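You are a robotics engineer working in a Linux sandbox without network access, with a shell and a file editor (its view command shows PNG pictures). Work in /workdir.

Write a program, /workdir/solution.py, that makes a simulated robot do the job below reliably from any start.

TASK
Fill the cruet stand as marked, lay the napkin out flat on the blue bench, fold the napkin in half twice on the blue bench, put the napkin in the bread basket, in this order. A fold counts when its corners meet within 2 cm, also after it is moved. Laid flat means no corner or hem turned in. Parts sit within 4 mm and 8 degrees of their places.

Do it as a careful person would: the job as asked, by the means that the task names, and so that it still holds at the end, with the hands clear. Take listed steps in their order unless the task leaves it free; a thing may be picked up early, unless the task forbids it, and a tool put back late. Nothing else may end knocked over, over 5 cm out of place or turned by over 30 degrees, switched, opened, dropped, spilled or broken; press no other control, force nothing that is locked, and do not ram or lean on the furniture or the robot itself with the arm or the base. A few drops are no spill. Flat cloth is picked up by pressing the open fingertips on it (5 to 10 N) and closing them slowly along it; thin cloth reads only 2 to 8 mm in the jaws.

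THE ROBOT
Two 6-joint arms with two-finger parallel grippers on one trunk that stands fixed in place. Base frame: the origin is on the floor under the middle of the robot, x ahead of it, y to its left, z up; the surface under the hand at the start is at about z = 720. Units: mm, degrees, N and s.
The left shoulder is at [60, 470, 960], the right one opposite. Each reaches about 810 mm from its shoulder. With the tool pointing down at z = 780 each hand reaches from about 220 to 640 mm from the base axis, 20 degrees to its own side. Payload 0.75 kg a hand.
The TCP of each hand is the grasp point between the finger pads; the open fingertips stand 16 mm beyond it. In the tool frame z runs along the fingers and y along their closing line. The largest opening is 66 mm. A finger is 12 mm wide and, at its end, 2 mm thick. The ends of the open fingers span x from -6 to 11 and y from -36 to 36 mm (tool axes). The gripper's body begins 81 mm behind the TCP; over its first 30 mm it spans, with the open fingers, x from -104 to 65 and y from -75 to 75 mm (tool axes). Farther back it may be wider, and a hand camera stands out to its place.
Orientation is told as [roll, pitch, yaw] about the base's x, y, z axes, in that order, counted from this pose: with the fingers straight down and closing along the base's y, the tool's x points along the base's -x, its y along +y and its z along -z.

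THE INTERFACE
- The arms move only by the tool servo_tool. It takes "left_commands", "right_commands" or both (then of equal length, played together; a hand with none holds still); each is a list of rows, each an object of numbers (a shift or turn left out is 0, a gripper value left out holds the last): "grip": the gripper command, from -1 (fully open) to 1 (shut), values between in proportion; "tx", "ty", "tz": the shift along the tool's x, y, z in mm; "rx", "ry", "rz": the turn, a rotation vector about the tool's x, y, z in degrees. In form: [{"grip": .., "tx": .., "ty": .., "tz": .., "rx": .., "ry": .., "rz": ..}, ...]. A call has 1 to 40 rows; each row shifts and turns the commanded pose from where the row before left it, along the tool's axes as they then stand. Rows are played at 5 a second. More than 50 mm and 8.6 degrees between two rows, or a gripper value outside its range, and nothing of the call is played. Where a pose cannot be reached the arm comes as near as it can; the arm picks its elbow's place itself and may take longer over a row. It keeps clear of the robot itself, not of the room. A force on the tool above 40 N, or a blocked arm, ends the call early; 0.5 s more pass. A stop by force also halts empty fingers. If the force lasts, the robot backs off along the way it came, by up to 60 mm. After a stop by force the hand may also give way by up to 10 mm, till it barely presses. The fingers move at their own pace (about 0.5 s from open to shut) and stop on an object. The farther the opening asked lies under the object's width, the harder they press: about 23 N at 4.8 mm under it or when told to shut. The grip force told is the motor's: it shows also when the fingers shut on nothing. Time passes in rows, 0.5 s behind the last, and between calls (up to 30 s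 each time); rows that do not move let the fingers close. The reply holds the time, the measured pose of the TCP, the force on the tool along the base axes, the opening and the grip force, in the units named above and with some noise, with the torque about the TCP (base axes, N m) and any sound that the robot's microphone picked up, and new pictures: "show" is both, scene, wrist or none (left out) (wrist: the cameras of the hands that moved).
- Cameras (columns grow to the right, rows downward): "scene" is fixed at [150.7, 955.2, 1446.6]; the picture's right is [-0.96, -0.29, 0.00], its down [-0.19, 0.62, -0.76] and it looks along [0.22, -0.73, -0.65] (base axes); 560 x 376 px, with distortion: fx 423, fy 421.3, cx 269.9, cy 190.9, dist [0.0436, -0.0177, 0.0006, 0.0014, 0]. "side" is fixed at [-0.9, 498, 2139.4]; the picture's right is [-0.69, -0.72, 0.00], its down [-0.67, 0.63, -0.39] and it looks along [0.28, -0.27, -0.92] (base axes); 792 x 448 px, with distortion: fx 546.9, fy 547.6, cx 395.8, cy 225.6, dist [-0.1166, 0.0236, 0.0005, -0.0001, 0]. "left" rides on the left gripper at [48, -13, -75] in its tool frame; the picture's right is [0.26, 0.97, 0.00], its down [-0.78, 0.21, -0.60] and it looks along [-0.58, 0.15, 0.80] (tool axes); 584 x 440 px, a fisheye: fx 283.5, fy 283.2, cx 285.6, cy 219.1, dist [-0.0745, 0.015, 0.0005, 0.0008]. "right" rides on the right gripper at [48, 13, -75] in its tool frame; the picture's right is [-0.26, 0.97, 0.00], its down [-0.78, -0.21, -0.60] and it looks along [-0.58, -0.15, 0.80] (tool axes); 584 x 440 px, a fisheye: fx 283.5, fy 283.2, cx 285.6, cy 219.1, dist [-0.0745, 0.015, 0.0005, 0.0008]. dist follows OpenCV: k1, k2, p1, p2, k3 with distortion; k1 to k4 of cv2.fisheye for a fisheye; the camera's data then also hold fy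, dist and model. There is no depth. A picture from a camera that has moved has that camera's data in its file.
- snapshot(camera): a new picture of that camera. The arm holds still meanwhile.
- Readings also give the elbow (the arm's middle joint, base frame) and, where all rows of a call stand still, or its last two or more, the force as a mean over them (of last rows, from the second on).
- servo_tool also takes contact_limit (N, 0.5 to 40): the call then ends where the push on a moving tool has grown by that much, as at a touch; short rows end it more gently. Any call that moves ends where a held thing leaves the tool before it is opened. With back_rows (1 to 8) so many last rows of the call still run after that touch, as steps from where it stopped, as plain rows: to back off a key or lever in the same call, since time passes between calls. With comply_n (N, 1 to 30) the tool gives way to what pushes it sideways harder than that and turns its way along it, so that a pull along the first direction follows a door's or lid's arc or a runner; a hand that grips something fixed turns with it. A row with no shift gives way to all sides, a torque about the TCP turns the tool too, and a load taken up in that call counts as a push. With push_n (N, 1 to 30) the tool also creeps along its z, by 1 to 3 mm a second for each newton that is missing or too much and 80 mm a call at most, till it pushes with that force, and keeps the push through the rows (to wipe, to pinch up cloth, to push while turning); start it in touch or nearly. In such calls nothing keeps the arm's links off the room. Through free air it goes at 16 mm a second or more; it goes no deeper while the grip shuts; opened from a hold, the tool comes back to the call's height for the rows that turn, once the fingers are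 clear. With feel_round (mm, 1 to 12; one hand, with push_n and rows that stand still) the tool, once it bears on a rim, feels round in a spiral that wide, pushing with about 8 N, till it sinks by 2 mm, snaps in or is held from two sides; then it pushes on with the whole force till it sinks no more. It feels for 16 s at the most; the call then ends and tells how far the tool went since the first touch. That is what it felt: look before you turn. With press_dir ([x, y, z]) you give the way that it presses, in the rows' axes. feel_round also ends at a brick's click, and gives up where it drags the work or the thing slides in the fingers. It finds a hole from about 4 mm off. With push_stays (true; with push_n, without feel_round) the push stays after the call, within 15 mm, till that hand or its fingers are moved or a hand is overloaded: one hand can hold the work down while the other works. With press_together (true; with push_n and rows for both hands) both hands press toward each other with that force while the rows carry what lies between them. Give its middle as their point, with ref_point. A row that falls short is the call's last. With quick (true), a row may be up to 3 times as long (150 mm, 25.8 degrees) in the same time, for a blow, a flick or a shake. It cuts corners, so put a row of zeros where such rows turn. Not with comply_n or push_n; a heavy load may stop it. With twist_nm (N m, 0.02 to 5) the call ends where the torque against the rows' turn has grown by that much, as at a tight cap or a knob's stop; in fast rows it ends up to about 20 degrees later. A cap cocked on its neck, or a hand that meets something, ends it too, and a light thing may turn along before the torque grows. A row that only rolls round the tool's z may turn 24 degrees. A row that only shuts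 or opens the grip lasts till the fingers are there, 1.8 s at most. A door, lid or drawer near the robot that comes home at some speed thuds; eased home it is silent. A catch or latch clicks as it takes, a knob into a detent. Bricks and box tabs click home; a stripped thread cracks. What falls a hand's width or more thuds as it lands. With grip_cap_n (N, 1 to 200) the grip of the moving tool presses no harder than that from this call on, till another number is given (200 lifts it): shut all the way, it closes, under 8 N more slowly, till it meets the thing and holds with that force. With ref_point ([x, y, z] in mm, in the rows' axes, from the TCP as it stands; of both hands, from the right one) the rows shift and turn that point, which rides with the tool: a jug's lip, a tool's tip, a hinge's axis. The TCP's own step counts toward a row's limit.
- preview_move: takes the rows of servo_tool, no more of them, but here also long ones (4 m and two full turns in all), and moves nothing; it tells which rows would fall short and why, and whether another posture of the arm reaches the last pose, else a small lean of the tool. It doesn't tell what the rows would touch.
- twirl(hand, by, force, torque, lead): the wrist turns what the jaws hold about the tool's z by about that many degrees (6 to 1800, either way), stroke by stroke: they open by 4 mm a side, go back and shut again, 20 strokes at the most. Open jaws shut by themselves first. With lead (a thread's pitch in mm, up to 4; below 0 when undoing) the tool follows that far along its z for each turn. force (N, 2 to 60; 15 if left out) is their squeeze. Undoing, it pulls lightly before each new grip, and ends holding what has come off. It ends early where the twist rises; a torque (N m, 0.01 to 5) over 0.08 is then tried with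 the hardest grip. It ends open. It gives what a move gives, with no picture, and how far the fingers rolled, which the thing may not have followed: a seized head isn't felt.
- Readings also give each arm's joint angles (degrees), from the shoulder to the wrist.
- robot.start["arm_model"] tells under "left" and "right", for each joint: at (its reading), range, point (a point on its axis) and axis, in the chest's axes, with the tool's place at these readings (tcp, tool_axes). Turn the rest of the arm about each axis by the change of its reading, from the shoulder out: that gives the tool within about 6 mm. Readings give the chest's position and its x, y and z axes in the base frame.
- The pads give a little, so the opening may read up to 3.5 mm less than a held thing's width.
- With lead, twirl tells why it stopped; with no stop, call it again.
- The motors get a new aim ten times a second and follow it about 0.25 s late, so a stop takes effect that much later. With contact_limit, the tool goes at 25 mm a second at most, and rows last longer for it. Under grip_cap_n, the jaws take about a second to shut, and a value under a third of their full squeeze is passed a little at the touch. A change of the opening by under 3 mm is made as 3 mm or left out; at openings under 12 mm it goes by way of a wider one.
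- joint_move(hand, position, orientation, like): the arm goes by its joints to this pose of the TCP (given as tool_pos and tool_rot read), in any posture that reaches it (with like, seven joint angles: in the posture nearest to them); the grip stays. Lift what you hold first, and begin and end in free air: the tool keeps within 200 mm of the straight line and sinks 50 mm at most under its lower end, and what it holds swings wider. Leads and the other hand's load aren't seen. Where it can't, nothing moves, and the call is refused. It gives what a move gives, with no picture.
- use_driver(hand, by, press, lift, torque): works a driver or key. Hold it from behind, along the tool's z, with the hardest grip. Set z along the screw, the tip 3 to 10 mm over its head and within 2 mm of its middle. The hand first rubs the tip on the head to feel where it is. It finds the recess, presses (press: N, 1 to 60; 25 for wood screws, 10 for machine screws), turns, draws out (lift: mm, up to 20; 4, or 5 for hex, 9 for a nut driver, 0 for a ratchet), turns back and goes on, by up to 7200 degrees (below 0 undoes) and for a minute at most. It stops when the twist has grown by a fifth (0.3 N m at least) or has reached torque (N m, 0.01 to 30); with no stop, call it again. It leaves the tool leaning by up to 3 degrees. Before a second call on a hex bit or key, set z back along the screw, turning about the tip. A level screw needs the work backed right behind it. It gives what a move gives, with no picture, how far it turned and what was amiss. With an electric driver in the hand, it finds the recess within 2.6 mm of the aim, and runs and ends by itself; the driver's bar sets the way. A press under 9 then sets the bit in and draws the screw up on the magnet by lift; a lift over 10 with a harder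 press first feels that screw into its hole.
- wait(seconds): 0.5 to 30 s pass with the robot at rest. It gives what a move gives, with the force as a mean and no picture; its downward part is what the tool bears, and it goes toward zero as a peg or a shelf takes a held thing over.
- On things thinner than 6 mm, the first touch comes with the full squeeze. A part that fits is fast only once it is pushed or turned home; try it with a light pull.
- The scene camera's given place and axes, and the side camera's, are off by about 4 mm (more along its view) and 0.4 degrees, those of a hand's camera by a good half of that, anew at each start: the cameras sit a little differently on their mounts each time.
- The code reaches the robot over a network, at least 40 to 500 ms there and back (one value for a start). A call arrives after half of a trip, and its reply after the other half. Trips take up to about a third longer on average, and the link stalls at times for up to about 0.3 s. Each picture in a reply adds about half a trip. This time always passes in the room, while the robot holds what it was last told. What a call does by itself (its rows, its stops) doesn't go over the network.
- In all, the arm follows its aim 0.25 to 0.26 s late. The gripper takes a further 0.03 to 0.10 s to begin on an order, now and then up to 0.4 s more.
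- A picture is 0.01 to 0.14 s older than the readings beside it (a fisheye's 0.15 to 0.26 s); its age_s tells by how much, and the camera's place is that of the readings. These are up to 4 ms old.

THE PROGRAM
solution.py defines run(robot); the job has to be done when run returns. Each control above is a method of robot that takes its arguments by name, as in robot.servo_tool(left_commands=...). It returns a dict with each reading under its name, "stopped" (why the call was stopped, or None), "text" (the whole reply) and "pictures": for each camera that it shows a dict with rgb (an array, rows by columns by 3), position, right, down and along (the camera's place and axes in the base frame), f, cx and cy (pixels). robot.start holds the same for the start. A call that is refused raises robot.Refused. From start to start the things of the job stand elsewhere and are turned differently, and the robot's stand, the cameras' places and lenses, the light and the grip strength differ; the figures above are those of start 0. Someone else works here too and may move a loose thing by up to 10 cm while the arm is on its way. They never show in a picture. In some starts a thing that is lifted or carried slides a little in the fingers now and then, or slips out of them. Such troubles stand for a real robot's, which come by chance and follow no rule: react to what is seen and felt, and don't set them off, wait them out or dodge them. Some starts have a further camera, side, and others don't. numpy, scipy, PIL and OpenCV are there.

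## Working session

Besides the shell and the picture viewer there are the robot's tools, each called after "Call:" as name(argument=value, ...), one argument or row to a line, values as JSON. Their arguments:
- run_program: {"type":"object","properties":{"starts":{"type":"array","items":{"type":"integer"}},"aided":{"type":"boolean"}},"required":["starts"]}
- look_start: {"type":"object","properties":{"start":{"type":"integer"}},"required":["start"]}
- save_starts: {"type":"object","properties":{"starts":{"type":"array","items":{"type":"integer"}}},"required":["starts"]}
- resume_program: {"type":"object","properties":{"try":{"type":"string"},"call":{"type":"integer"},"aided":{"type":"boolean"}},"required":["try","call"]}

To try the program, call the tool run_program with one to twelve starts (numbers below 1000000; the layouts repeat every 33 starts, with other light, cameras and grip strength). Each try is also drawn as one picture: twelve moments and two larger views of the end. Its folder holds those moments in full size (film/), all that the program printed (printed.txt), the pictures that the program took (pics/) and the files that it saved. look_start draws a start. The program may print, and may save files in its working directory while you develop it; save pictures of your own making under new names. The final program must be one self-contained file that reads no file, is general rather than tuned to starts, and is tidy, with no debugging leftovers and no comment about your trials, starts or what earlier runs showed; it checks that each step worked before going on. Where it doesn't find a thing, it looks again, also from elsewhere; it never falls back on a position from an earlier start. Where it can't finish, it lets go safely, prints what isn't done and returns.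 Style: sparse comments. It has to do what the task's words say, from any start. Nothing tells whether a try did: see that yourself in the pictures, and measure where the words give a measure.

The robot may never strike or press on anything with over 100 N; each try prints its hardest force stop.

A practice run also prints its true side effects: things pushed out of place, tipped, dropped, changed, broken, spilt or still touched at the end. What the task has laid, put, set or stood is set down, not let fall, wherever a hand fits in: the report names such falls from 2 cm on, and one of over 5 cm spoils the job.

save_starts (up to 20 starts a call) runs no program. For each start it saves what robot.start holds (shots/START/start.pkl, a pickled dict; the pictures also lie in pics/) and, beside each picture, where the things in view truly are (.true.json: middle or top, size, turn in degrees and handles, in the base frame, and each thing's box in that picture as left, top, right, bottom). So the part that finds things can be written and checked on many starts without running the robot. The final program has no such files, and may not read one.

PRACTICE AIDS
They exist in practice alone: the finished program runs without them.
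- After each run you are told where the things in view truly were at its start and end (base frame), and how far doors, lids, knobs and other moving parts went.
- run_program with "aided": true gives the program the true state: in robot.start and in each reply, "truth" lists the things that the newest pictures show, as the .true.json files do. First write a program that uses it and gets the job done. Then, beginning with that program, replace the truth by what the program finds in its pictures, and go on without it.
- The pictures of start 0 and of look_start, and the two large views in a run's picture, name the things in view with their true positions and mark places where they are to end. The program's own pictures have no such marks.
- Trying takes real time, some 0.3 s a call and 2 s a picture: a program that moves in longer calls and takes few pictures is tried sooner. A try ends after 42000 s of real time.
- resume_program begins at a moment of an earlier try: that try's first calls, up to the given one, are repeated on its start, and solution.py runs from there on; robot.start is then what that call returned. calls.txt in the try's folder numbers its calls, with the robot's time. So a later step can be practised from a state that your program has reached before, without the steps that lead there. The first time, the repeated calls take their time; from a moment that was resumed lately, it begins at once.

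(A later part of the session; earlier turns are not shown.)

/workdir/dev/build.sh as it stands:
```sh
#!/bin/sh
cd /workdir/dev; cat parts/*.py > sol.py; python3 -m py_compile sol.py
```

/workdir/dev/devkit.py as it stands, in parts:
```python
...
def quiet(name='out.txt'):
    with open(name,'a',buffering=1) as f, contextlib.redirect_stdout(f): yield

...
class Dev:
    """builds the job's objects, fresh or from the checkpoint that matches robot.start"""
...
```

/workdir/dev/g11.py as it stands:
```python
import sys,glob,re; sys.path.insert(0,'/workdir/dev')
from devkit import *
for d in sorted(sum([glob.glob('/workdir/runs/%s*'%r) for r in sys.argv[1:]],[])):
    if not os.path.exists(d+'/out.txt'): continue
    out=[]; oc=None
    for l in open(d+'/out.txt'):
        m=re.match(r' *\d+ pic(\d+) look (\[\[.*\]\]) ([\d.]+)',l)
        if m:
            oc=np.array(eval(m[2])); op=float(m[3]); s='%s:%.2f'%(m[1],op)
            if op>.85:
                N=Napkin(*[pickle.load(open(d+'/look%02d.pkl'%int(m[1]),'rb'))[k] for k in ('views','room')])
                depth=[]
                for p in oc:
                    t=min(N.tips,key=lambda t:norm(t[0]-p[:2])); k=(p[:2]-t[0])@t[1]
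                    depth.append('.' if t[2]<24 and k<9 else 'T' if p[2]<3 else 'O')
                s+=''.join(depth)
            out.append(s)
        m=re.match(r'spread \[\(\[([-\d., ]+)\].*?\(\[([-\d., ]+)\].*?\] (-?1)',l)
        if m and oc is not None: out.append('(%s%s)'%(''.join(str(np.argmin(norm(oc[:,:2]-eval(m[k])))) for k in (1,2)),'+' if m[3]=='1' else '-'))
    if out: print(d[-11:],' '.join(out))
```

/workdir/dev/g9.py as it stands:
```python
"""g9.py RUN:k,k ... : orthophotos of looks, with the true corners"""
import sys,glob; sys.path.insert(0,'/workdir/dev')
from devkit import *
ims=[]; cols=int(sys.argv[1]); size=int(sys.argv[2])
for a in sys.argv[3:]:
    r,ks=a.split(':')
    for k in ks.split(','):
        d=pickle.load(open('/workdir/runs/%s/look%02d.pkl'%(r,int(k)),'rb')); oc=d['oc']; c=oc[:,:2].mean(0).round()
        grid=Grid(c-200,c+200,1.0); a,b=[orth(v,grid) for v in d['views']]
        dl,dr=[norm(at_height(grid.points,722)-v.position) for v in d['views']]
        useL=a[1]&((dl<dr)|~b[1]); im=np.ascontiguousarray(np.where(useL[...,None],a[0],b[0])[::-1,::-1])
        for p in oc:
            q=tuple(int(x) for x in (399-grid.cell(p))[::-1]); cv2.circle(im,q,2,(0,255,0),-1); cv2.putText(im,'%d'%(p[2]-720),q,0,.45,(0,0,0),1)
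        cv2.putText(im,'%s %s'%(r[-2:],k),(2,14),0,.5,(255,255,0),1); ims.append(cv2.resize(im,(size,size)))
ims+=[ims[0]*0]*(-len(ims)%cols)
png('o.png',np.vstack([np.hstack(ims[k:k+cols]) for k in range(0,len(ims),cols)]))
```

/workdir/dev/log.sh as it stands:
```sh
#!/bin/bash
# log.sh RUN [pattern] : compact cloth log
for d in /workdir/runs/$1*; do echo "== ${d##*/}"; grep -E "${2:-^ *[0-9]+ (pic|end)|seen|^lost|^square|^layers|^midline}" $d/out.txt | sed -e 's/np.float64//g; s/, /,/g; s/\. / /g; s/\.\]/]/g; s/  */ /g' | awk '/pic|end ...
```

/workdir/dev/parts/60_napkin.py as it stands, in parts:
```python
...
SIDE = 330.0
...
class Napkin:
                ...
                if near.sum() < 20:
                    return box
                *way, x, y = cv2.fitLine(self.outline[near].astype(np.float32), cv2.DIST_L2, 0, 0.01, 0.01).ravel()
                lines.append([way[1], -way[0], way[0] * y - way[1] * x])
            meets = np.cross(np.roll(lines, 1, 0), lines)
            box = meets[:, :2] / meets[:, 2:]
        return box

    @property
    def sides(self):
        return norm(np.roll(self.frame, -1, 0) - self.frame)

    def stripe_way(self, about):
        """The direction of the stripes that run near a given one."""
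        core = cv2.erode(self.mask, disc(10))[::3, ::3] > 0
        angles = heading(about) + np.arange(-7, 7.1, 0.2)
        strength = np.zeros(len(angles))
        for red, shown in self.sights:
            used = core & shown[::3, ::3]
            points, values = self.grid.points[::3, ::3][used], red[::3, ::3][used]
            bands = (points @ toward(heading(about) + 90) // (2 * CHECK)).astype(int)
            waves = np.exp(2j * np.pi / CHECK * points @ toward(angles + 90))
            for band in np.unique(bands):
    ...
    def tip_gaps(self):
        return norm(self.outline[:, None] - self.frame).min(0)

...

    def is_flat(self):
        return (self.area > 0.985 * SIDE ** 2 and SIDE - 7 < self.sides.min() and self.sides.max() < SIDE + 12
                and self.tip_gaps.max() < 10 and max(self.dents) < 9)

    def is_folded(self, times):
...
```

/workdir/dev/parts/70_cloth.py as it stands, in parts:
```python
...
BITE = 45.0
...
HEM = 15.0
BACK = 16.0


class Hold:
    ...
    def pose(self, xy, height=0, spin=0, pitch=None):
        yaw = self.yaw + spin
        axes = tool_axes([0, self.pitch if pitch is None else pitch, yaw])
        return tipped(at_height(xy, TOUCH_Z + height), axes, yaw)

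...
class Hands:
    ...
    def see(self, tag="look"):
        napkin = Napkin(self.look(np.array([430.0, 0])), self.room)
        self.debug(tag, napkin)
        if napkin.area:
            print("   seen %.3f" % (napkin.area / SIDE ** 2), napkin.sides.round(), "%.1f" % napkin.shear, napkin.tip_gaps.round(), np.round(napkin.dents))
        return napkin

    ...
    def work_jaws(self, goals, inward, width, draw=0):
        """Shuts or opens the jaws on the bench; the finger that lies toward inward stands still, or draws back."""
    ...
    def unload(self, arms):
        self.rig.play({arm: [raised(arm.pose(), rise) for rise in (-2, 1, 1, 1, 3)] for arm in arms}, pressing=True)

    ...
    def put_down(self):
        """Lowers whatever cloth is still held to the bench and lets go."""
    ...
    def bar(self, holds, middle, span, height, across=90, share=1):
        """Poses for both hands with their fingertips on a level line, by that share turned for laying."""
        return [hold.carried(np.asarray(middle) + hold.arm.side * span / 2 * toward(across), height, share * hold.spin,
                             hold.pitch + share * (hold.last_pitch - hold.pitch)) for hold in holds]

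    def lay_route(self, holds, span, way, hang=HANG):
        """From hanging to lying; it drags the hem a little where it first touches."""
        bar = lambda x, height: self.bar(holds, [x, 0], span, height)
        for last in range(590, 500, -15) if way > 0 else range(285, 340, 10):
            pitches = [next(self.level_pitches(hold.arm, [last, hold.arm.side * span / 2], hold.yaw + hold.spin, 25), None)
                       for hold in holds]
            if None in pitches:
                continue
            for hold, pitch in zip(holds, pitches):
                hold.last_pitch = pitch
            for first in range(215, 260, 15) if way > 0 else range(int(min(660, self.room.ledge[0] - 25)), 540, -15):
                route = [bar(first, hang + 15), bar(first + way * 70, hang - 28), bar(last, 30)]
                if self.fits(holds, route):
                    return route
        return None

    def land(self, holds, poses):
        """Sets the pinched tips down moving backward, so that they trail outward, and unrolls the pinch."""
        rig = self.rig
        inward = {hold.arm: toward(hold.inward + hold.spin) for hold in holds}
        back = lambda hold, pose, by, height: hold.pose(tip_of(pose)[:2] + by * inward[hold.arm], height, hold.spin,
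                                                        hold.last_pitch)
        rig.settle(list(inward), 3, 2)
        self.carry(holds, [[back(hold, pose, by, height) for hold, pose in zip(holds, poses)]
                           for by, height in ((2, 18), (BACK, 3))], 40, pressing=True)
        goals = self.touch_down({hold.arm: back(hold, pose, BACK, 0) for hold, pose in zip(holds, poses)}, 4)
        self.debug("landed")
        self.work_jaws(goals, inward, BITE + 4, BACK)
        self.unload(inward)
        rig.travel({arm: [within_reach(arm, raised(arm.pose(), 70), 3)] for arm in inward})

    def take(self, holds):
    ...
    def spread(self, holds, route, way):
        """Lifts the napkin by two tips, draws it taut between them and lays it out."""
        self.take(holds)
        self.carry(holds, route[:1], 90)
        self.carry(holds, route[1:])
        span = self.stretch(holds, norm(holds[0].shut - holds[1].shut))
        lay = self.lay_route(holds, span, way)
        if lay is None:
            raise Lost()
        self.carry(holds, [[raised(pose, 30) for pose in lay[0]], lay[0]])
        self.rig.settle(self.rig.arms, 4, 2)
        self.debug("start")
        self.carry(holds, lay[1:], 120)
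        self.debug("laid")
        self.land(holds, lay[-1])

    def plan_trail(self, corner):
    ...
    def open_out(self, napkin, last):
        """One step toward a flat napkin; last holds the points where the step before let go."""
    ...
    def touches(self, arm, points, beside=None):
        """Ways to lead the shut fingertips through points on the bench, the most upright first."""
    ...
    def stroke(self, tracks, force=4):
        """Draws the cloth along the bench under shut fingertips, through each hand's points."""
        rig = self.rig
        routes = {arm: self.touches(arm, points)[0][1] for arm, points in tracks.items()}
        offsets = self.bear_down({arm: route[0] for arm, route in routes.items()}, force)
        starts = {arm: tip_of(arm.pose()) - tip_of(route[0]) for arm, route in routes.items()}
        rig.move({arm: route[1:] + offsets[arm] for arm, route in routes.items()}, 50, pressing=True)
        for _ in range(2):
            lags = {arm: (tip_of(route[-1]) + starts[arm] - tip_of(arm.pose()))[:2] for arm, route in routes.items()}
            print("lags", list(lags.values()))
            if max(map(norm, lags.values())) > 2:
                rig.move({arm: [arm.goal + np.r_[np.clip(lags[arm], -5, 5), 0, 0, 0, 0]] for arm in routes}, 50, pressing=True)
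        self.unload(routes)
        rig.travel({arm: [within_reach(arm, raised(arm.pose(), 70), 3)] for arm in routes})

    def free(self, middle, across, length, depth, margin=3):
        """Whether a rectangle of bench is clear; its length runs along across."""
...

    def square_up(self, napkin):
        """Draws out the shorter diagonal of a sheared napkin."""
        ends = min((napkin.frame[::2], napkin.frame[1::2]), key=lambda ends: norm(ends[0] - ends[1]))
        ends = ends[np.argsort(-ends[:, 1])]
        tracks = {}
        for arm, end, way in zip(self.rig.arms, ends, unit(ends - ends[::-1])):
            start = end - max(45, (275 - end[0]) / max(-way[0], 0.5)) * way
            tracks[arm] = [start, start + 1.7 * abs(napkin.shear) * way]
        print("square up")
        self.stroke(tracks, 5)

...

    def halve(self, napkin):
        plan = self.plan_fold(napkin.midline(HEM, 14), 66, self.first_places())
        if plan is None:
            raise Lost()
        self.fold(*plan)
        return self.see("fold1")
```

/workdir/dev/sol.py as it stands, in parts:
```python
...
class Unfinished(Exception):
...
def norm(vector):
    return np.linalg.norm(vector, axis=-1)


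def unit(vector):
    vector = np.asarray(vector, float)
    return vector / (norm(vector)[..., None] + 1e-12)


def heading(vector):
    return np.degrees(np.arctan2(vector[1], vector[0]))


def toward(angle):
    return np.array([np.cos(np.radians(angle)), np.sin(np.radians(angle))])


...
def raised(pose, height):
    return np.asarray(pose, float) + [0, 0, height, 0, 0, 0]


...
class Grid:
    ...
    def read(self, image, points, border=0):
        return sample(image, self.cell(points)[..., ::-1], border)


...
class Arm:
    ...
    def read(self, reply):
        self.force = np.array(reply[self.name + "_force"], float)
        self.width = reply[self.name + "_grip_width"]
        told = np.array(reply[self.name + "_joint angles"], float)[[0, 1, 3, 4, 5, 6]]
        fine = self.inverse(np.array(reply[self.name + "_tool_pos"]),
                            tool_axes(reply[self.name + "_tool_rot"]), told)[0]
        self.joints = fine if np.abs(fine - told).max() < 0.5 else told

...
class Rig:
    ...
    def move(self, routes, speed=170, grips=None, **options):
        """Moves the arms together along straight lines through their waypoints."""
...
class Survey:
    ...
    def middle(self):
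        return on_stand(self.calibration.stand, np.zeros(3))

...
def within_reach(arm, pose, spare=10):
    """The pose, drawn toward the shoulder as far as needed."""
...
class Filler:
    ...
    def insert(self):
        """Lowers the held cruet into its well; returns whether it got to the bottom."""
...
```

```bash
cd /workdir/dev
python3 - <<'E'
p='parts/70_cloth.py'; s=open(p).read()
s=s.replace("BACK = 16.0\n","BACK, DRAG = 16.0, 24.0\n")
s=s.replace('''        for last in range(590, 500, -15) if way > 0 else range(285, 340, 10):
''','''        for last in range(int(min(590, self.room.ledge[0] - 75)), 500, -15) if way > 0 else range(285, 340, 10):
''')
s=s.replace('''                route = [bar(first, hang + 15), bar(first + way * 70, hang - 28), bar(last, 30)]
''','''                route = [bar(first, hang + 15), bar(first + way * 70, hang - 28), bar(last - way * DRAG, 30)]
''')
s=s.replace('''    def land(self, holds, poses):''','''    def land(self, holds, poses, way=0):''')
s=s.replace('''        self.work_jaws(goals, inward, BITE + 4, BACK)
        self.unload(inward)''','''        self.work_jaws(goals, inward, BITE + 4, BACK)
        if way:
            rig.move({arm: [arm.goal + [way * (DRAG + 3), 0, 0, 0, 0, 0]] for arm in inward}, 50, pressing=True)
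        self.unload(inward)''')
s=s.replace("        self.land(holds, lay[-1])\n","        self.land(holds, lay[-1], way)\n")
a=s.index("    def square_up("); b=s.index("    def halve(")
s=s[:a]+'''    def smooth_out(self, napkin, way):
        """Draws the far hem outward or the near one inward, and its corners apart."""
        far_left, near_left, near_right, far_right = napkin.upright
        ends = np.array([far_left, far_right] if way > 0 else [near_left, near_right])
        along = unit(ends[0] - ends[1])
        out = way * toward(heading(along) - 90)
        starts = ends - 34 * out - 36 * np.array([along, -along])
        travel = min(35, self.room.ledge[0] - 12 - ends[:, 0].max() if way > 0 else starts[:, 0].min() - 266)
        if travel < 12:
            return False
        apart = np.clip(SIDE + 6 - norm(ends[0] - ends[1]), 0, 30) / 2
        print("smooth", way, round(travel), round(apart))
        return self.stroke({arm: [start, start + travel * out + arm.side * apart * along]
                            for arm, start in zip(self.rig.arms, starts)})

    def flatten(self):
        last, way, strokes = [], 1, 0
        for step in range(30):
            napkin = self.see()
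            if napkin.is_flat():
                return napkin
            try:
                if napkin.is_open() and strokes < 3:
                    way = -way if strokes else np.sign(last[0][0] - napkin.middle[0]) if last else 1
                    strokes += 1
                    if self.smooth_out(napkin, way) or self.smooth_out(napkin, way := -way):
                        continue
                last, strokes = self.open_out(napkin, last), 0
            except Lost:
                self.put_down()
        raise Unfinished("the napkin could not be laid flat")

'''+s[b:]
s=s.replace('''        routes = {arm: self.touches(arm, points)[0][1] for arm, points in tracks.items()}
''','''        options = {arm: self.touches(arm, points) for arm, points in tracks.items()}
        if not all(options.values()):
            return False
        routes = {arm: found[0][1] for arm, found in options.items()}
''')
s=s.replace('''        self.unload(routes)
        rig.travel({arm: [within_reach(arm, raised(arm.pose(), 70), 3)] for arm in routes})
''','''        self.unload(routes)
        rig.travel({arm: [within_reach(arm, raised(arm.pose(), 70), 3)] for arm in routes})
        return True
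''')
s=s.replace('''            print("   seen %.3f" % (napkin.area / SIDE ** 2), napkin.sides.round(), "%.1f" % napkin.shear, napkin.tip_gaps.round(), np.round(napkin.dents))
''','''            print("   seen %.3f" % (napkin.area / SIDE ** 2), napkin.sides.round(), "%.1f" % napkin.shear if napkin.area > 0.85 * SIDE ** 2 else "", napkin.tip_gaps.round(), np.round(napkin.dents), [int(t[2]) for t in napkin.tips])  # dev
''')
open(p,'w').write(s)
p='parts/60_napkin.py'; s=open(p).read()
s=s.replace('''    @property
    def sides(self):''','''    @property
    def upright(self):
        """The frame's corners: far left, near left, near right, far right."""
        return np.roll(self.frame, -np.argmax(self.frame @ [1, 1]), 0)

    @property
    def sides(self):''')
s=s.replace('''    def is_flat(self):
        return (self.area > 0.985 * SIDE ** 2 and SIDE - 7 < self.sides.min() and self.sides.max() < SIDE + 12
                and self.tip_gaps.max() < 10 and max(self.dents) < 9)
''','''    def is_open(self):
        """Whether all four tips show, though there may be rucks."""
        return (self.area > 0.88 * SIDE ** 2 and self.sides.min() > SIDE - 45
                and max(blunt for _, _, blunt in self.tips) < 25 and max(self.dents) < 20)

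    def is_flat(self):
        return (self.is_open() and self.area > 0.99 * SIDE ** 2 and self.sides.min() > SIDE - 4
                and self.tip_gaps.max() < 10 and max(self.dents) < 9 and abs(self.shear) < 2)
''')
open(p,'w').write(s)
E
sh build.sh
cat > ../solution.py <<'E'
import sys; sys.path.insert(0,'/workdir/dev')
from devkit import *
def run(robot):
    D=Dev(robot); g,S,M,F,H,K=D.g,D.S,D.M,D.F,D.H,D.K
    with quiet():
        N=H.see(); H.smooth_out(N,1)
        N=H.see(); H.smooth_out(N,-1)
        N=H.see(); last=[]
        for k in range(4):
            last=H.open_out(N,last); N=H.see()
E
```

```text
(no output)
```

Call:
resume_program(
  try="057_start3",
  call=707,
  aided=true,
)

```text
start 3: the program ran to its end; ended at 1440 s after 168 calls; force stops 0; side effects: cs basket was pushed out of place; picture: runs/088_start3/film.png
truly, at the start (base frame, mm): cruet stand middle [340.0, 410.0, 798.0], turned -90.0 degrees; oil flask middle [554.0, 319.0, 783.0], turned 97.0 degrees; vinegar flask middle [636.0, 497.0, 783.0], turned 106.0 degrees; salt shaker middle [333.0, 539.0, 752.0], turned 123.0 degrees; pepper shaker middle [520.0, 398.0, 752.0], turned -166.0 degrees; toothpick pot middle [446.0, 280.0, 753.0], turned 131.0 degrees; napkin middle [428.0, 91.0, 740.0], its own corners [[367.0, 78.0, 724.0], [413.0, -14.0, 723.0], [553.0, 151.0, 721.0], [368.0, 203.0, 721.0]], 24% lying open; blue bench top [490.0, 110.0, 720.0], turned -90.0 degrees; bread basket top [405.0, -210.0, 726.0], turned -90.0 degrees; bread basket middle [405.0, -210.0, 735.0], turned -90.0 degrees
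truly, at the end (base frame, mm): cruet stand middle [340.0, 410.0, 798.0], turned -90.0 degrees; oil flask middle [367.0, 453.0, 791.0], turned 61.0 degrees; vinegar flask middle [367.0, 366.0, 791.0], turned 155.0 degrees; salt shaker middle [304.0, 466.0, 760.0], turned 108.0 degrees; pepper shaker middle [303.0, 354.0, 760.0], turned -142.0 degrees; toothpick pot middle [303.0, 410.0, 761.0], turned -175.0 degrees; napkin middle [464.0, 12.0, 722.0], its own corners [[302.0, 179.0, 722.0], [297.0, -148.0, 723.0], [628.0, -146.0, 727.0], [627.0, 179.0, 721.0]], 98% lying open; blue bench top [490.0, 110.0, 720.0], turned -90.0 degrees; bread basket top [407.0, -369.0, 726.0], turned -89.0 degrees; bread basket middle [407.0, -369.0, 735.0], turned -89.0 degrees
```

```bash
cd /workdir/dev; ./log.sh 088 '^ *[0-9]+ pic|seen|^smooth|^lags|^spread|STOP|OFF'; python3 g9.py 4 370 088_start3:0,1,2,3,4,5,6
```

```text
== 088_start3

1166 pic0 0.88 top 17 0.5 322 305 | seen 0.919 [303 327 302 338] -0.1 [ 7 3 6 10] [8 7] [17,12,20,14] |smooth 1 35 5 |lags [array([0 ,5.5]),array([ 0.9,-1.3])] |lags [array([ 2.1,-0.8]),array([ 0.7,-1.3])]
1187 pic1 0.96 top 12 0.7 323 327 | seen 0.984 [328 331 322 331] -0.1 [ 5 3 7 10] [9 4] [19,13,20,10] |smooth -1 18 2 |lags [array([0.8,0.9]),array([-1.1,-1 ])] |lags [array([0.8,0.9]),array([-1.1,-1 ])]
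1207 pic2 0.96 top 13 0.3 324 330 | seen 0.991 [329 329 324 333] -0.2 [3 3 6 6] [6 8] [16,12,19,14] |spread [([247.0,147.0],(0.77)),([231.0,-174.0],(0.74))] -1 [(0,0,-5),(0,0,3)]
1264 pic3 0.91 top 17 -0.8 328 308 | seen 0.941 [306 327 310 340] -0.4 [5 3 8 6] [7 5] [18,12,23,12] |spread [([548.0,162.0],(0.77)),([547.0,-169.0],(0.73))] 1 [(0,0,-1),(0,0,1)]
1320 pic4 0.97 top 8 0.3 330 329 | seen 0.994 [323 330 327 336] -0.3 [7 3 5 4] [4 6] [18,12,20,9] |spread [([309.0,178.0],(0.8)),([303.0,-153.0],(0.79))] -1 [(0,0,1),(0,0,3)] |OFF left 1355.5 [ 651.8 140.4 1035.1 40.3 5.9 -135 ] [
1382 pic5 0.95 top 13 1.4 325 318 | seen 0.973 [328 334 314 328] -1.6 [7 4 8 3] [8 4] [19,12,17,20] |spread [([558.0,158.0],(0.76)),([572.0,-173.0],(0.76))] 1 [(0,0,-3),(0,0,-2)] |OFF right 1431.9 [ 609.1 -153.9 811.3 -0.1 -12.2 4
1436 pic6 0.98 top 9 0.5 326 328 | seen 0.990 [325 329 326 334] -0.7 [8 2 6 3] [6 4] [16,13,17,8]
```

View /workdir/dev/o.png

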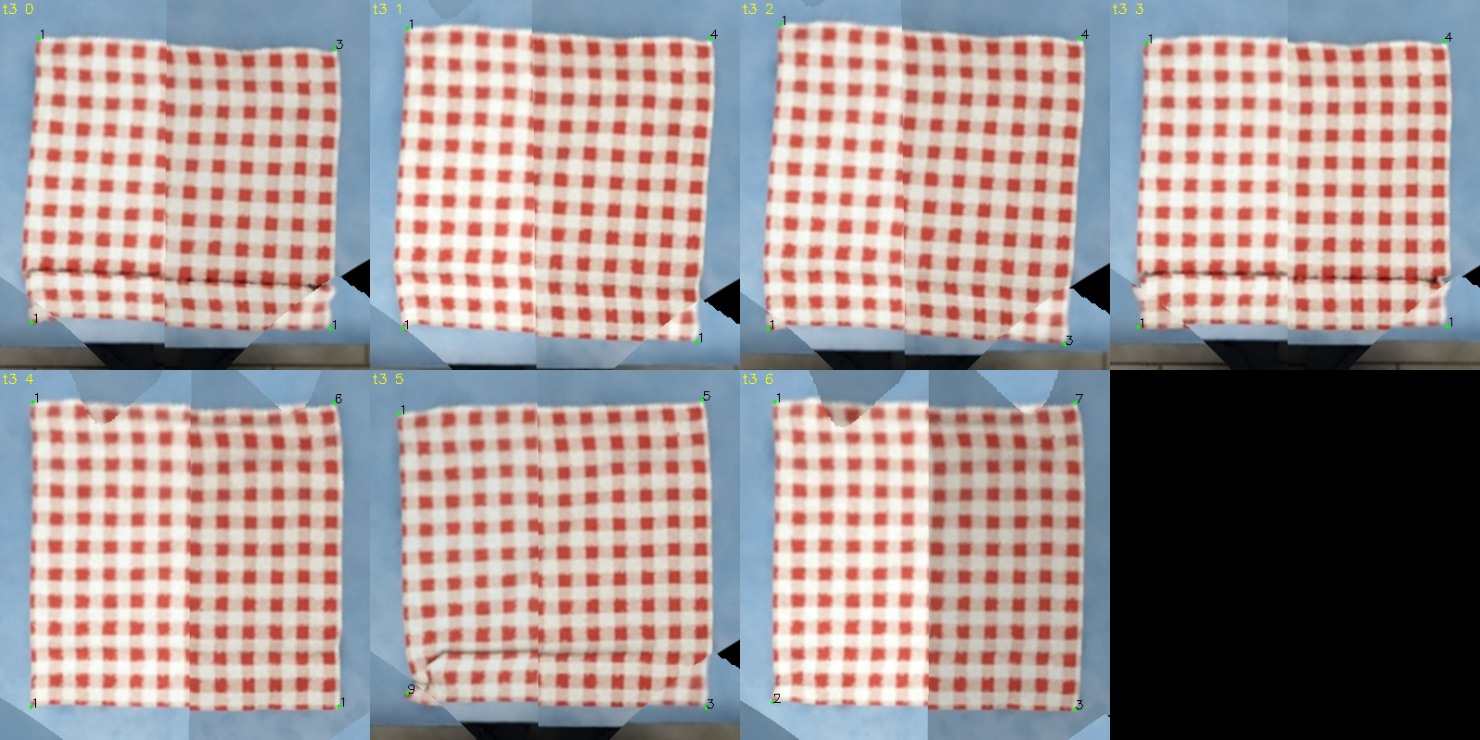

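```bash
cd /workdir/dev
sed -i 's/self.area > 0.99 \* SIDE \*\* 2 and self.sides.min() > SIDE - 4/self.area > 0.98 * SIDE ** 2 and self.sides.min() > SIDE - 9/' parts/60_napkin.py; cat parts/55_fill.py
```

```text
# ---------------------------------------------------------------- filling the stand

PITCHES = (-20, -30, -10, -5, 0, -40, 10, -50, 20)


class Dropped(Exception):
    pass


class Filler:
    def __init__(self, rig, survey, mover):
        self.rig, self.survey, self.mover, self.room, self.arm = rig, survey, mover, survey.room, rig.left
        self.held = self.foot = self.axis = self.bands = None  # the cruet in the hand, and how it sits there
        self.relayed, self.doubted, self.regripped = [], [], []

    def search(self, views):
        room = self.room
        for shift in (None, 80, 0, 160):
            if shift is not None:
                self.survey.find_stand()
                views = self.survey.sweep(shift) + self.survey.sweep(-60)
            for cruet in CRUETS:
                if cruet not in room.feet() and views:
                    foot = spot(cruet, views, room, (170, room.stand[1] - 470), (800, room.stand[1] + 470))
                    if foot is not None:
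                        room.loose[cruet] = foot
            if len(room.feet()) == len(CRUETS):
                return

    def load(self, pose):
        return np.vstack(self.held.rings()) + pose[:3] + tool_axes(pose[3:]) @ self.foot

    def clear(self, poses, width, margin):
        return all(in_reach(self.arm, pose, 2) and self.room.clearance(self.arm, pose, width) > margin
                   and (not self.held or self.room.gap(self.load(pose)).min() > margin) for pose in poses)

    def glide(self, goal, width=None, speed=170):
        """Up, across and down, as low as the things on the way allow."""
        arm = self.arm
        for level in range(int(max(arm.goal[2], goal[2])), 1040, 20) or [max(arm.goal[2], goal[2])]:
            ends = [within_reach(arm, raised(pose, max(0, level - pose[2])), 3) for pose in (arm.goal, goal)]
            steps = int(max(norm(ends[1][:3] - ends[0][:3]) / 25, norm(ends[1][3:] - ends[0][3:]) / 10)) + 2
            if self.clear(np.linspace(*ends, steps), max(arm.width, width or 0), 16):
                break
        self.go(ends[:1], 120)
        self.go([ends[1], goal], speed, width)

    def go(self, route, speed, width=None, **options):
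        stopped = self.rig.move({self.arm: route}, speed, width and {self.arm: grip_for(width)}, **options)
        if self.held and self.arm.width < 2 * self.held.radius - 8:
            raise Dropped()
        if stopped:
            raise Unfinished("the left arm was stopped on its way: " + stopped)

    def best_turn(self, pose, pivot, width, rises, without=(), enough=7):
        """The pose turned about the upright so that it has the most room, and that room."""
        arm, best = self.arm, (-99, pose)
        radial = heading(pose[:2] - arm.shoulder[:2])
        for yaw in sorted(range(-160, 161, 10), key=abs):
            turned = np.r_[(pose[:3] - pivot) @ about_z(radial + yaw - pose[5]).T + pivot, pose[3:5], radial + yaw]
            if best[0] < enough and in_reach(arm, [turned, raised(turned, 70)], 5):
                room = 99
                for rise in rises:
                    if room > best[0]:
                        room = min(room, self.room.clearance(arm, raised(turned, rise), width, without))
                best = max(best, (room, turned), key=lambda entry: entry[0])
        return best

    def grasp_at(self, cruet, foot, pitch):
        return self.best_turn(np.r_[foot + (cruet.wall - 1) * UP, 0, pitch, 0], foot, opening(cruet), (0, 25, 55))

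    def release_at(self, cruet, pose, foot):
        return self.best_turn(pose, foot, 2 * cruet.radius + 8, (2, 25, 55), (cruet,))

    def plan(self, cruet, target):
        """The grasp that leaves the most room both where the cruet stands and at the target, and that room."""
        best = (-99, None)
        for pitch in PITCHES:
            room, grasp = self.grasp_at(cruet, self.room.loose[cruet], pitch) if best[0] < 6 else (-99, None)
            if room > best[0]:
                pose = np.r_[target + (cruet.wall - 1) * UP, 0, pitch, 0]
                best = max(best, (min(room, self.release_at(cruet, pose, target)[0]), grasp), key=lambda entry: entry[0])
        return best

    def look_at(self, foot, yaw):
        for distance, slant in itertools.product(range(250, 451, 25), (26, 34, 42, 50)):
            pose = viewpoint(self.arm, foot + 30 * UP, yaw, slant, distance)
            if in_reach(self.arm, pose, 6) and self.clear([pose], 66, 25):
                self.glide(pose, 66, 220)
                return self.rig.look(self.arm)
        return self.survey.see(self.arm, self.survey.overview(self.arm, foot))

    def check(self, cruet, yaw):
        """Looks at a cruet and its neighbours from near by; returns the picture if they are where they were thought."""
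        room = self.room
        known, same = room.loose[cruet], True
        for turned in (35, -35):
            view = self.look_at(known, yaw + turned)
            found = spot(cruet, [view], room, known[:2] - 12, known[:2] + 13, 3)
            if found is not None:
                break
        print("check", cruet.name, None if found is None else found - known)
        for other, foot in list(room.loose.items()):
            if other is not cruet and norm(foot - known) < 200 and shows(view, room, other) and self.doubted.count(other) < 2:
                feet = at_height(Grid(foot[:2] - 9, foot[:2] + 10, 3).points, BENCH_Z)
                if upright_scores(other, [view], feet).max() < 0.07:
                    print("doubt", other.name)
                    self.doubted.append(other)
                    del room.loose[other]
                    same = False
        if found is None:
            del room.loose[cruet]
            return None
        room.loose[cruet] = found
        return view if same else None

    def refit(self, cruet, views, foot, way):
        """The best fit from several first guesses along a line, or None."""
        foot, share = max((fit_cruet(cruet, views, foot + shift * way, (8, 6, 4, 3)) for shift in (0, -4, 4, -9, 9)),
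                          key=lambda fit: fit[1] - 0.012 * norm(fit[0] - foot))
        return foot if share > 0.55 else None

    def pick(self, cruet, grasp):
        rig, arm, room = self.rig, self.arm, self.room
        planned = room.loose[cruet]
        view = self.check(cruet, grasp[5])
        if view is None:
            return False
        way, above = at_height(toward(grasp[5]), 0), cruet.height - cruet.wall + 28
        self.glide(raised(grasp + np.r_[room.loose[cruet] - planned, 0, 0, 0], above), opening(cruet))
        rig.settle([arm], 2, 2)
        close = rig.look(arm)
        known = room.loose.pop(cruet)
        pixels = close.project(known + np.array([[0, 0, 20], [0, 0, cruet.wall - 10]]) - 0.9 * cruet.radius * way)
        foot = self.refit(cruet, [view, close], known, way)
        print("hover", None if foot is None else foot - known, sample(likeness(close, BLUE), pixels), fit_cruet(cruet, [close], known)[1])
        self.debug("hover", close)
        if foot is None or fit_cruet(cruet, [close], foot)[1] < 0.3:
            return False
        grasp = grasp + np.r_[foot - planned, 0, 0, 0]
        self.go([raised(grasp, above - 10), grasp], 70)
        rig.settle([arm], 1.5, 3)
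        rig.set_grip({arm: 1}, 5)
        print("width", arm.width, arm.pose() - grasp)
        if not -5 < arm.width - 2 * cruet.radius < 2:
            self.let_go(66, 90)
            return False
        view = rig.look(arm)
        position, axes = view.tool
        foot = at_height(foot - axes[:, 1] * (axes[:, 1] @ (foot - position)), BENCH_Z)
        fitted = self.refit(cruet, [view], foot, way)
        print("held", None if fitted is None else (fitted - foot) @ way)
        foot = foot if fitted is None else foot + way * (way @ (fitted - foot))
        self.held, self.foot, self.axis = cruet, axes.T @ (foot - position), axes.T @ UP
        self.bands = bands(cruet, view, foot, UP)
        self.debug("grasp", view)
        self.go([raised(arm.goal, 15)], 50)
        return True

    def has_slid(self, view):
        """Follows a small slide of the held cruet; tells of a larger one."""
        position, axes = view.tool
        shift, agreement = band_shift(self.bands, bands(self.held, view, position + axes @ self.foot, axes @ self.axis))
        print("slide", shift, round(agreement, 2))
        if agreement > 0.4 and abs(shift) <= 5:
            self.foot = self.foot - shift * self.axis * (abs(shift) > 1)
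            return False
        self.regripped.append(self.held)
        return self.regripped.count(self.held) <= 2

    def let_go(self, width, rise):
        self.held = None
        self.rig.set_grip({self.arm: grip_for(width)}, 4)
        self.go([within_reach(self.arm, raised(self.arm.goal, rise), 2)], 70)

    def over(self, foot, pose):
        """The pose, shifted so that the held cruet's foot is at a place."""
        return np.r_[foot - tool_axes(pose[3:]) @ self.foot, pose[3:]]

    def aim(self, view):
        """Where the hand's camera sees the middle of the well, or None."""
        self.debug("aim", view)
        hidden = self.room.hidden(view, 4)
        for rings in self.load(self.arm.pose()).reshape(-1, 24, 3):
            paint_hull(hidden, view, rings + 2.5 * unit(rings - rings.mean(0)))
        sighting = Sighting(view, self.room.stand, hidden, (12, 8, 5, 3, 2, 2))
        print("aim", sighting.count, round(sighting.share, 2))
        if not sighting.sure(30):
            return None
        well = view.position + view.axes @ sighting.axes.T @ (self.held.well - sighting.position)
        print("   well", well - on_stand(self.room.stand, self.held.well))
        return well

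    def insert(self):
        """Lowers the held cruet into its well; returns whether it got to the bottom."""
        rig, arm, cruet = self.rig, self.arm, self.held
        seat = self.room.seat(cruet)
        room, pose = self.release_at(cruet, self.over(seat, arm.goal), seat)
        print("place", round(room, 1), pose)
        if room < -1:
            return False
        self.glide(raised(pose, 42), speed=150)
        rig.settle([arm], 1.5, 2)
        view = rig.look(arm)
        well = None if self.has_slid(view) else self.aim(view)
        for nudge in ([0, 0], [-2, 0], [2, 0]) if well is not None else ():
            self.go([self.over(well + 5 * UP, pose)], 50)
            for _ in range(2):
                rig.settle([arm], 0.6, 4)
                seen = self.aim(rig.look(arm))
                well = well if seen is None else seen
                mouth = well + about_z(pose[5])[:, :2] @ nudge
                print("off", (arm.pose() - self.over(mouth, pose))[:3])
                if norm((arm.pose() - self.over(mouth, pose))[:2]) < 0.8:
                    break
                self.go([self.over(mouth + 5 * UP, pose)], 50)
            goal = self.over(mouth - 6 * UP, pose)
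            self.go([goal], 25, pressing=True)
            print("in", arm.pose() - goal)
            if arm.pose()[2] < goal[2] + 3.5:
                goal = raised(goal, 7 - STAND_TOP + WELL_FLOOR)
                self.go([goal], 30, pressing=True)
                print("down", arm.pose() - goal)
                if arm.pose()[2] < goal[2] + 5:
                    self.debug("down", rig.look(arm))
                    self.let_go(2 * cruet.radius + 9, cruet.height - cruet.wall + 30)
                    return True
        self.go([raised(arm.goal, pose[2] + 48 - arm.goal[2])], 50)
        return False

    def free_spot(self):
        """A place on the bench with room all round, in easy reach."""
        feet = at_height(Grid((300, 100), (560, 640), 20).points, BENCH_Z).reshape(-1, 3)
        feet = feet[feet[:, 1] > self.room.basket[1] + 490]
        feet = feet[feet[:, 1] < self.room.basket[1] + 760]
        costs = 0.15 * np.abs(norm(feet - self.arm.shoulder) - 480) - np.minimum(self.room.gap(feet + 10 * UP), 120)
        return feet[np.argmin(costs)]

    def set_down(self):
        cruet, foot = self.held, self.free_spot()
        pose = self.release_at(cruet, self.over(foot, self.arm.goal), foot)[1]
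        self.glide(raised(pose, 30), speed=150)
        self.rig.settle([self.arm], 1.5, 2)
        for height in range(24, -17, -5):
            self.go([raised(pose, height)], 30, pressing=True)
            if self.arm.pose()[2] > pose[2] + height + 4.5:
                break
        print("set down at", height)
        self.let_go(opening(cruet), cruet.height - cruet.wall + 30)
        self.room.loose[cruet] = foot

    def make_way(self):
        """Draws the stand out from under the robot's deck, where that leaves the hand no room."""
        lack = 250 - min(self.room.seat(cruet)[0] for cruet in CRUETS if cruet not in self.room.seated)
        step = self.mover.free_step(np.array([np.clip(lack, 0, LEEWAY - self.mover.stand_shift[0]), 0]))
        if step[0] > 8:
            self.mover.slide_stand(step)

    def next_move(self):
        """The cruet to take next, its grasp, and whether it can go straight to its well."""
        room, plans = self.room, []
        for cruet in CRUETS:
            if cruet in room.loose:
                space, grasp = self.plan(cruet, room.seat(cruet))
                print("plan", cruet.name, round(space, 1), grasp)
                if space > 3.5:
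                    return cruet, grasp, True
                spare, other = self.plan(cruet, self.free_spot())
                if spare > 3.5 and norm(room.loose[cruet] - self.free_spot()) > 60 and cruet not in self.relayed:
                    return cruet, other, False
                plans += [(space, cruet, grasp)] if space > -1 else []
        return (*max(plans, key=lambda plan: plan[0])[1:], True) if plans else (None, None, False)

    def fill(self, views):
        room = self.room
        self.search(views)
        for _ in range(30):
            if len(room.seated) == len(CRUETS):
                return
            if len(room.feet()) < len(CRUETS):
                self.search([])
            self.make_way()
            cruet, grasp, direct = self.next_move()
            if cruet is None:
                break
            try:
                if self.pick(cruet, grasp):
                    if direct and self.insert():
                        room.seated.append(cruet)
                    else:
                        self.relayed += [] if direct else [cruet]
                        self.set_down()
                        self.survey.find_stand()
            except Dropped:
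                print("dropped", self.rig.reply["stopped"])
                self.let_go(66, 40)
        raise Unfinished("not in the cruet stand: " + ", ".join(c.name for c in CRUETS if c not in room.seated))


def opening(cruet):
    return min(66, 2 * cruet.radius + 18)


def shows(view, room, cruet):
    """Whether nothing known hides the cruet in this picture."""
    pixels = view.project(np.vstack(cruet.rings(8)) + room.loose[cruet])
    return sample(room.hidden(view, but=cruet), pixels, 1).max() == 0
```

```bash
cd /workdir/dev; cat parts/40_things.py; sed -n 1,75p parts/20_stand.py
```

```text
# ---------------------------------------------------------------- seeing the cruets, the ledge and the basket

# Colours are ranges of log(red / green), log(blue / green) and log(green), counted from the bench's colour.
BLUE = ((-0.09, 0.09), (-0.07, 0.1), (-0.9, 0.5))
WOOD = ((0.24, 0.62), (-0.95, -0.28), (-0.7, 0.5))
CORK = ((0.26, 0.45), (-0.62, -0.33), (-0.15, 0.5))
METAL = ((0.12, 0.28), (-0.26, -0.09), (-0.45, 0.6))
FLASK = ((24.5, 72), (20.5, 82), (15.5, 90), (11.5, 126))


class Cruet:
    """steps: radii and the heights they reach to; wall: how high its outside is a plain cylinder."""

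    def __init__(self, name, steps, wall, body, top):
        self.name, self.steps, self.wall, self.body, self.top = name, steps, wall, body, top
        self.radius, self.height = steps[0][0], steps[-1][1]
        self.taper = [(64, 25), (93, 10)] if self.height > 100 else [(57, 17), (64, 12), (70, 4)]
        self.well = np.r_[WELLS[name][:2], 0]

    def rings(self, more=0):
        """Rings around each step, in its own frame."""
        bottoms = [0] + [top for _, top in self.steps]
        return [np.vstack([(radius + more) * circle(12) + z * UP for z in (bottom - more, top + more)])
                for (radius, top), bottom in zip(self.steps, bottoms)]


CRUETS = [Cruet("oil flask", FLASK, 63, ((0.08, 0.28), (-3, -0.42), (-0.7, 0.5)), CORK),
          Cruet("vinegar flask", FLASK, 63, ((0.4, 3), (-0.2, 0.3), (-2.2, -0.4)), CORK),
          Cruet("toothpick pot", ((16.5, 52), (12, 66)), 50, ((-0.6, -0.11), (0.13, 0.6), (-2.2, 0)),
                ((0.3, 0.65), (-0.75, -0.18), (-2.2, -0.25))),
          Cruet("salt shaker", ((16.5, 64),), 56, METAL, METAL),
          Cruet("pepper shaker", ((16.5, 64),), 56, ((-0.1, 0.17), (-0.12, 0.12), (-2, -0.7)), METAL)]


def tones(view):
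    if not hasattr(view, "tones"):
        logs = np.log(smooth(view, 0.6) + 12)
        pixels = view.project(at_height(Grid((220, -500), (700, 700), 10).points, BENCH_Z))
        values = sample(logs, pixels)[sample(blind(view), pixels, 1) == 0]
        blue = values[(values[:, 2] - values[:, 0] > 0.2) & (values[:, 1] > 4)]
        red, green, blue = np.moveaxis(logs - (np.median(blue, 0) if len(blue) else [4.95, 5.1, 5.25]), -1, 0)
        view.tones = np.stack([red - green, blue - green, green], -1).astype(np.float16)
    return view.tones


def likeness(view, colour):
    low, high = np.float32(colour).T
    values = tones(view).astype(np.float32)
    return np.clip(0.5 + np.minimum(values - low, high - values) / np.float32([0.06, 0.08, 0.25]), 0, 1).min(-1)


def upright_scores(cruet, views, feet):
    """How well the colours in the pictures agree with the cruet standing at each of these places."""
    radius, total, count = cruet.radius, 0, 0
    for view in views:
        near = unit(at_height(view.position - feet, 0))
        side = np.cross(UP, near)
        body = [feet + radius * (0.8 * near + a * side) + z * cruet.wall * UP for z in (0.15, 0.7) for a in (-0.6, 0.6)]
        around = [feet + (radius + 7) * way + z * UP for way, z in ((side, 25), (-side, 25), (near, 0))]
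        top = [feet + 5 * way + (cruet.height - 1) * UP for way in (side, -side)]
        pixels = view.project(np.array(body + around + top))
        shown = sample(blind(view), pixels, 1).max(0) == 0
        own, cap = sample(likeness(view, cruet.body), pixels[:7]), sample(likeness(view, cruet.top), pixels[7:])
        weight = shown * np.minimum(1, (450 / norm(view.position - feet)) ** 2)
        total += weight * (own[:4].mean(0) - own[4:].mean(0)) * (0.3 + 0.7 * cap.mean(0))
        count += weight
    return total / (count + 0.1 * np.sqrt(len(views)))


def spot(cruet, views, room, low, high, step=5.0):
    """Where the cruet stands on the bench, or None."""
    feet = at_height(Grid(low, high, step).points, BENCH_Z)
    scores = upright_scores(cruet, views, feet)
    scores *= ((room.before_ledge(feet) > cruet.radius - 8) & (feet[..., 0] > room.front)
               & (from_block(feet, room.stand, STAND_HALF, STAND_TOP) > cruet.radius - 8))
    best, found = 0.06, None
    for _ in range(3):
        cell = np.unravel_index(np.argmax(scores), scores.shape)
        if scores[cell] > 0.1:
            near = sorted(views, key=lambda view: norm(view.position - feet[cell]))[:7]
            foot, share = fit_cruet(cruet, near, feet[cell])
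            if share > 0.5 and scores[cell] * share ** 2 > best:
                best, found = scores[cell] * share ** 2, foot
        scores[norm(feet - feet[cell]) < 30] = 0
    return found


def fit_cruet(cruet, views, foot, reaches=(6, 4, 3, 2)):
    """Fits an upright cruet's place and seeming radius to its outline; also tells what share of that was found."""
    images, masks = [smooth(view, 0.6) for view in views], [blind(view, 3) for view in views]
    heights = np.linspace(3, cruet.wall - 12, 14)
    fit, share = np.zeros(3), 0
    shifted = lambda points, normals, x: points + np.r_[x[:2], 0] + x[2] * normals
    for reach in reaches:
        edges, shown = [], 0
        for view, image, mask in zip(views, images, masks):
            eye = (view.position - foot - fit)[:2]
            graze = np.degrees(np.arccos(min(cruet.radius / norm(eye), 0.9)))
            ways = np.r_[[-graze] * 14, [graze] * 14, np.linspace(-graze, graze, 16)]
            normals = at_height(toward(heading(eye) + ways).T, 0)
            points = foot + cruet.radius * normals + np.r_[heights, heights, np.zeros(16)][:, None] * UP
            wall = (np.arange(len(ways)) < 28)[:, None]
            pixels, across = edge_normals(view, shifted(points, normals, fit), np.where(wall, UP, np.cross(UP, normals)),
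                                          np.where(wall, normals, normals - UP))
            found, step = nearest_edges(image, pixels, across, reach, norm)
            free = sample(mask, pixels, 1) == 0
            good, shown = free & (step > 4), shown + free.sum()
            edges.append((view, points[good], normals[good], found[good], across[good]))
        if sum(len(edge[1]) for edge in edges) < 12:
            return foot, 0

        def misfit(x):
            return np.concatenate([np.sum((view.project(shifted(points, normals, x)) - found) * across, 1)
                                   for view, points, normals, found, across in edges] + [x / [6, 6, 2]])

        result = least_squares(misfit, fit, loss="cauchy", f_scale=reach / 4, max_nfev=12)
        fit, share = result.x, (np.abs(result.fun[:-3]) < max(1, reach / 2)).sum() / max(shown, 24)
    return foot + np.r_[fit[:2], 0], share


def bands(cruet, view, foot, axis):
    """How the colour changes up the near side of a cruet, each half millimetre."""
    heights = np.arange(cruet.wall - 25, cruet.height - 5 + 10 * (cruet.height < 100), 0.5)
    radii = np.interp(heights, *zip(*[(0, cruet.radius)] + cruet.taper))
    near = unit(np.cross(axis, np.cross(view.position - foot, axis)))
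    ways = np.array([turn(angle * axis) @ near for angle in range(-40, 41, 4)])
    points = foot + heights[:, None, None] * axis + radii[:, None, None] * ways
    colours = sample(np.log(smooth(view, 1.0) + 20), view.project(points))
    return np.median(colours[2:] - colours[:-2], 1)


def band_shift(before, after):
    """By how many millimetres the bands have moved, and how well they then agree."""
    agree = [unit(before[max(0, k):len(before) + min(0, k)].ravel()) @ unit(after[max(0, -k):len(after) - max(0, k)].ravel())
             for k in range(-24, 25)]
    return np.argmax(agree) / 2 - 12, max(agree)


def from_above(views, grid, z, colour):
    """How like a colour each cell of a level looks, averaged over the pictures that show it, and their number."""
    total = count = 0
    for view in views:
        pixels = view.project(at_height(grid.points, z))
        shown = sample(blind(view), pixels, 1) == 0
        total, count = total + shown * sample(likeness(view, colour), pixels), count + shown
    return (total / np.maximum(count, 1)).astype(np.float32), count


def find_ledge(views):
    """Where the blue top ends, as x at y = 0 and its slope along y."""
    grid = Grid((560, -400), (860, 600), 2.0)
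    blue, count = from_above(views, grid, BENCH_Z, BLUE)
    best = (0, None)
    for slope, x in itertools.product(np.linspace(-0.04, 0.04, 9), np.arange(600, 830, 2.0)):
        ys = grid.points[0, ::4, 1]
        points = np.stack([x + slope * ys + np.array([[-5], [5]]), [ys, ys]], -1)
        near, far = grid.read(blue, points) * (grid.read(np.float32(count > 0), points).min(0) == 1)
        best = max(best, ((near - far).sum(), (x, slope)), key=lambda entry: entry[0])
    return best[1] if best[0] > 20 else None


def find_basket(views, around):
    """The basket's [x, y, yaw], from its rim."""
    grid = Grid(around - 330, around + 330, 2.0)
    wood, count = from_above(views, grid, BASKET_RIM - 3, WOOD)
    seen, best = np.float32(count > 0), (0.8, None)
    for yaw in np.arange(-44, 45, 2.0):
        local = np.abs((np.stack(np.indices((185, 185)), -1) - 92) * 2.0 @ about_z(yaw)[:2, :2]) - (BASKET_HALF - 40)
        beyond = outside(local[..., 0], local[..., 1]) - 40
        rim, outer = np.float32((beyond < 0) & (beyond > -12)), np.float32((beyond > 0) & (beyond < 12))
        mean = lambda weight: (cv2.matchTemplate(wood, weight, cv2.TM_CCORR)
                               / np.maximum(cv2.matchTemplate(seen, weight, cv2.TM_CCORR), 0.6 * weight.sum()))
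        score = 1.5 * (mean(rim) - mean(outer))
        cell = np.unravel_index(np.argmax(score), score.shape)
        best = max(best, (score[cell], np.r_[grid.point(np.array(cell) + 92), yaw]), key=lambda entry: entry[0])
    return best[1]


# ---------------------------------------------------------------- seeing: edges and masks

def finger_outline(width, sign):
    """Cross-sections of one finger in the tool frame."""
    levels = [(16, -2, 10, 2), (0, -3, 12, 8), (-25, -9, 18, 15), (-50, -15, 27, 22), (-72, -28, 25, 24)]
    return [np.array([[x, sign * (width / 2 + y), z] for x in (x0, x1) for y in (-1, thick)], float)
            for z, x0, x1, thick in levels]


def paint_hull(mask, view, points):
    pixels = np.clip(view.project(points), -2000, 2000)
    cv2.fillConvexPoly(mask, cv2.convexHull(np.round(pixels).astype(np.int32)), 1)


def blind(view, margin=6):
    """Where a picture shows the hand's own fingers, or nothing."""
    mask = np.zeros(view.rgb.shape[:2], np.uint8)
    if view.arm:
        position, axes = view.tool
        for sign in (1, -1):
            sections = finger_outline(view.width, sign)
            for a, b in zip(sections, sections[1:]):
                steps = np.linspace(a, b, 4)
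                for k in range(3):
                    paint_hull(mask, view, steps[k:k + 2].reshape(-1, 3) @ axes.T + position)
        mask[norm(np.stack(np.indices(mask.shape)[::-1], -1) - view.middle) > view.focal[0]] = 1
        mask[int(view.middle[1] + 0.62 * view.focal[1]):] = 1
        mask = cv2.dilate(mask, disc(margin))
    mask[:2] = mask[-2:] = mask[:, :2] = mask[:, -2:] = 1
    return mask


def edge_normals(view, points, tangents, outward, pose=None):
    pixels = view.project(points, pose)
    along = view.project(points + 0.5 * tangents, pose) - pixels
    normals = unit(along[..., ::-1] * [1, -1])
    side = np.sum(normals * (view.project(points + 0.5 * outward, pose) - pixels), -1)
    return pixels, normals * np.sign(side)[..., None]


def nearest_edges(image, pixels, normals, reach, strength):
    """The strongest step near each pixel along its normal; strength turns colour steps into a number."""
    offsets = np.arange(-reach - 1, reach + 1.01, 0.5)
    values = sample(image, pixels[:, None] + normals[:, None] * offsets[:, None])
    steps, offsets = strength(values[:, :-2] - values[:, 2:]), offsets[1:-1]
    best = np.argmax((steps * np.exp(-0.5 * (offsets / reach) ** 2))[:, 1:-1], 1) + 1
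    a, b, c = (steps[np.arange(len(best)), best + k] for k in (-1, 0, 1))
    shift = offsets[best] + 0.5 * np.clip(0.5 * (a - c) / np.minimum(a - 2 * b + c, -1e-6), -1, 1)
    return pixels + normals * shift[:, None], b


def smooth(view, sigma=0.7):
    return cv2.GaussianBlur(view.rgb.astype(np.float32), (0, 0), sigma)


def circle(count):
    angles = np.linspace(0, 2 * np.pi, count, endpoint=False)
    return np.stack([np.cos(angles), np.sin(angles), np.zeros(count)], -1)


# ---------------------------------------------------------------- the cruet stand

STAND_HALF = np.array([85.0, 70.0])
STAND_TOP = BENCH_Z + 26
WELL_FLOOR = BENCH_Z + 8
HANDLE = np.array([0.0, 28.0])
HANDLE_TOP = BENCH_Z + 156
# The wells as they are marked, with the lettering upright: OLIO, ACETO; SALE, STECCHINI, PEPE.
WELLS = {"oil flask": (-43, 28, 26), "vinegar flask": (43, 28, 26),
         "salt shaker": (-56, -36, 18), "toothpick pot": (0, -36, 18), "pepper shaker": (56, -36, 18)}


def stand_edges():
```

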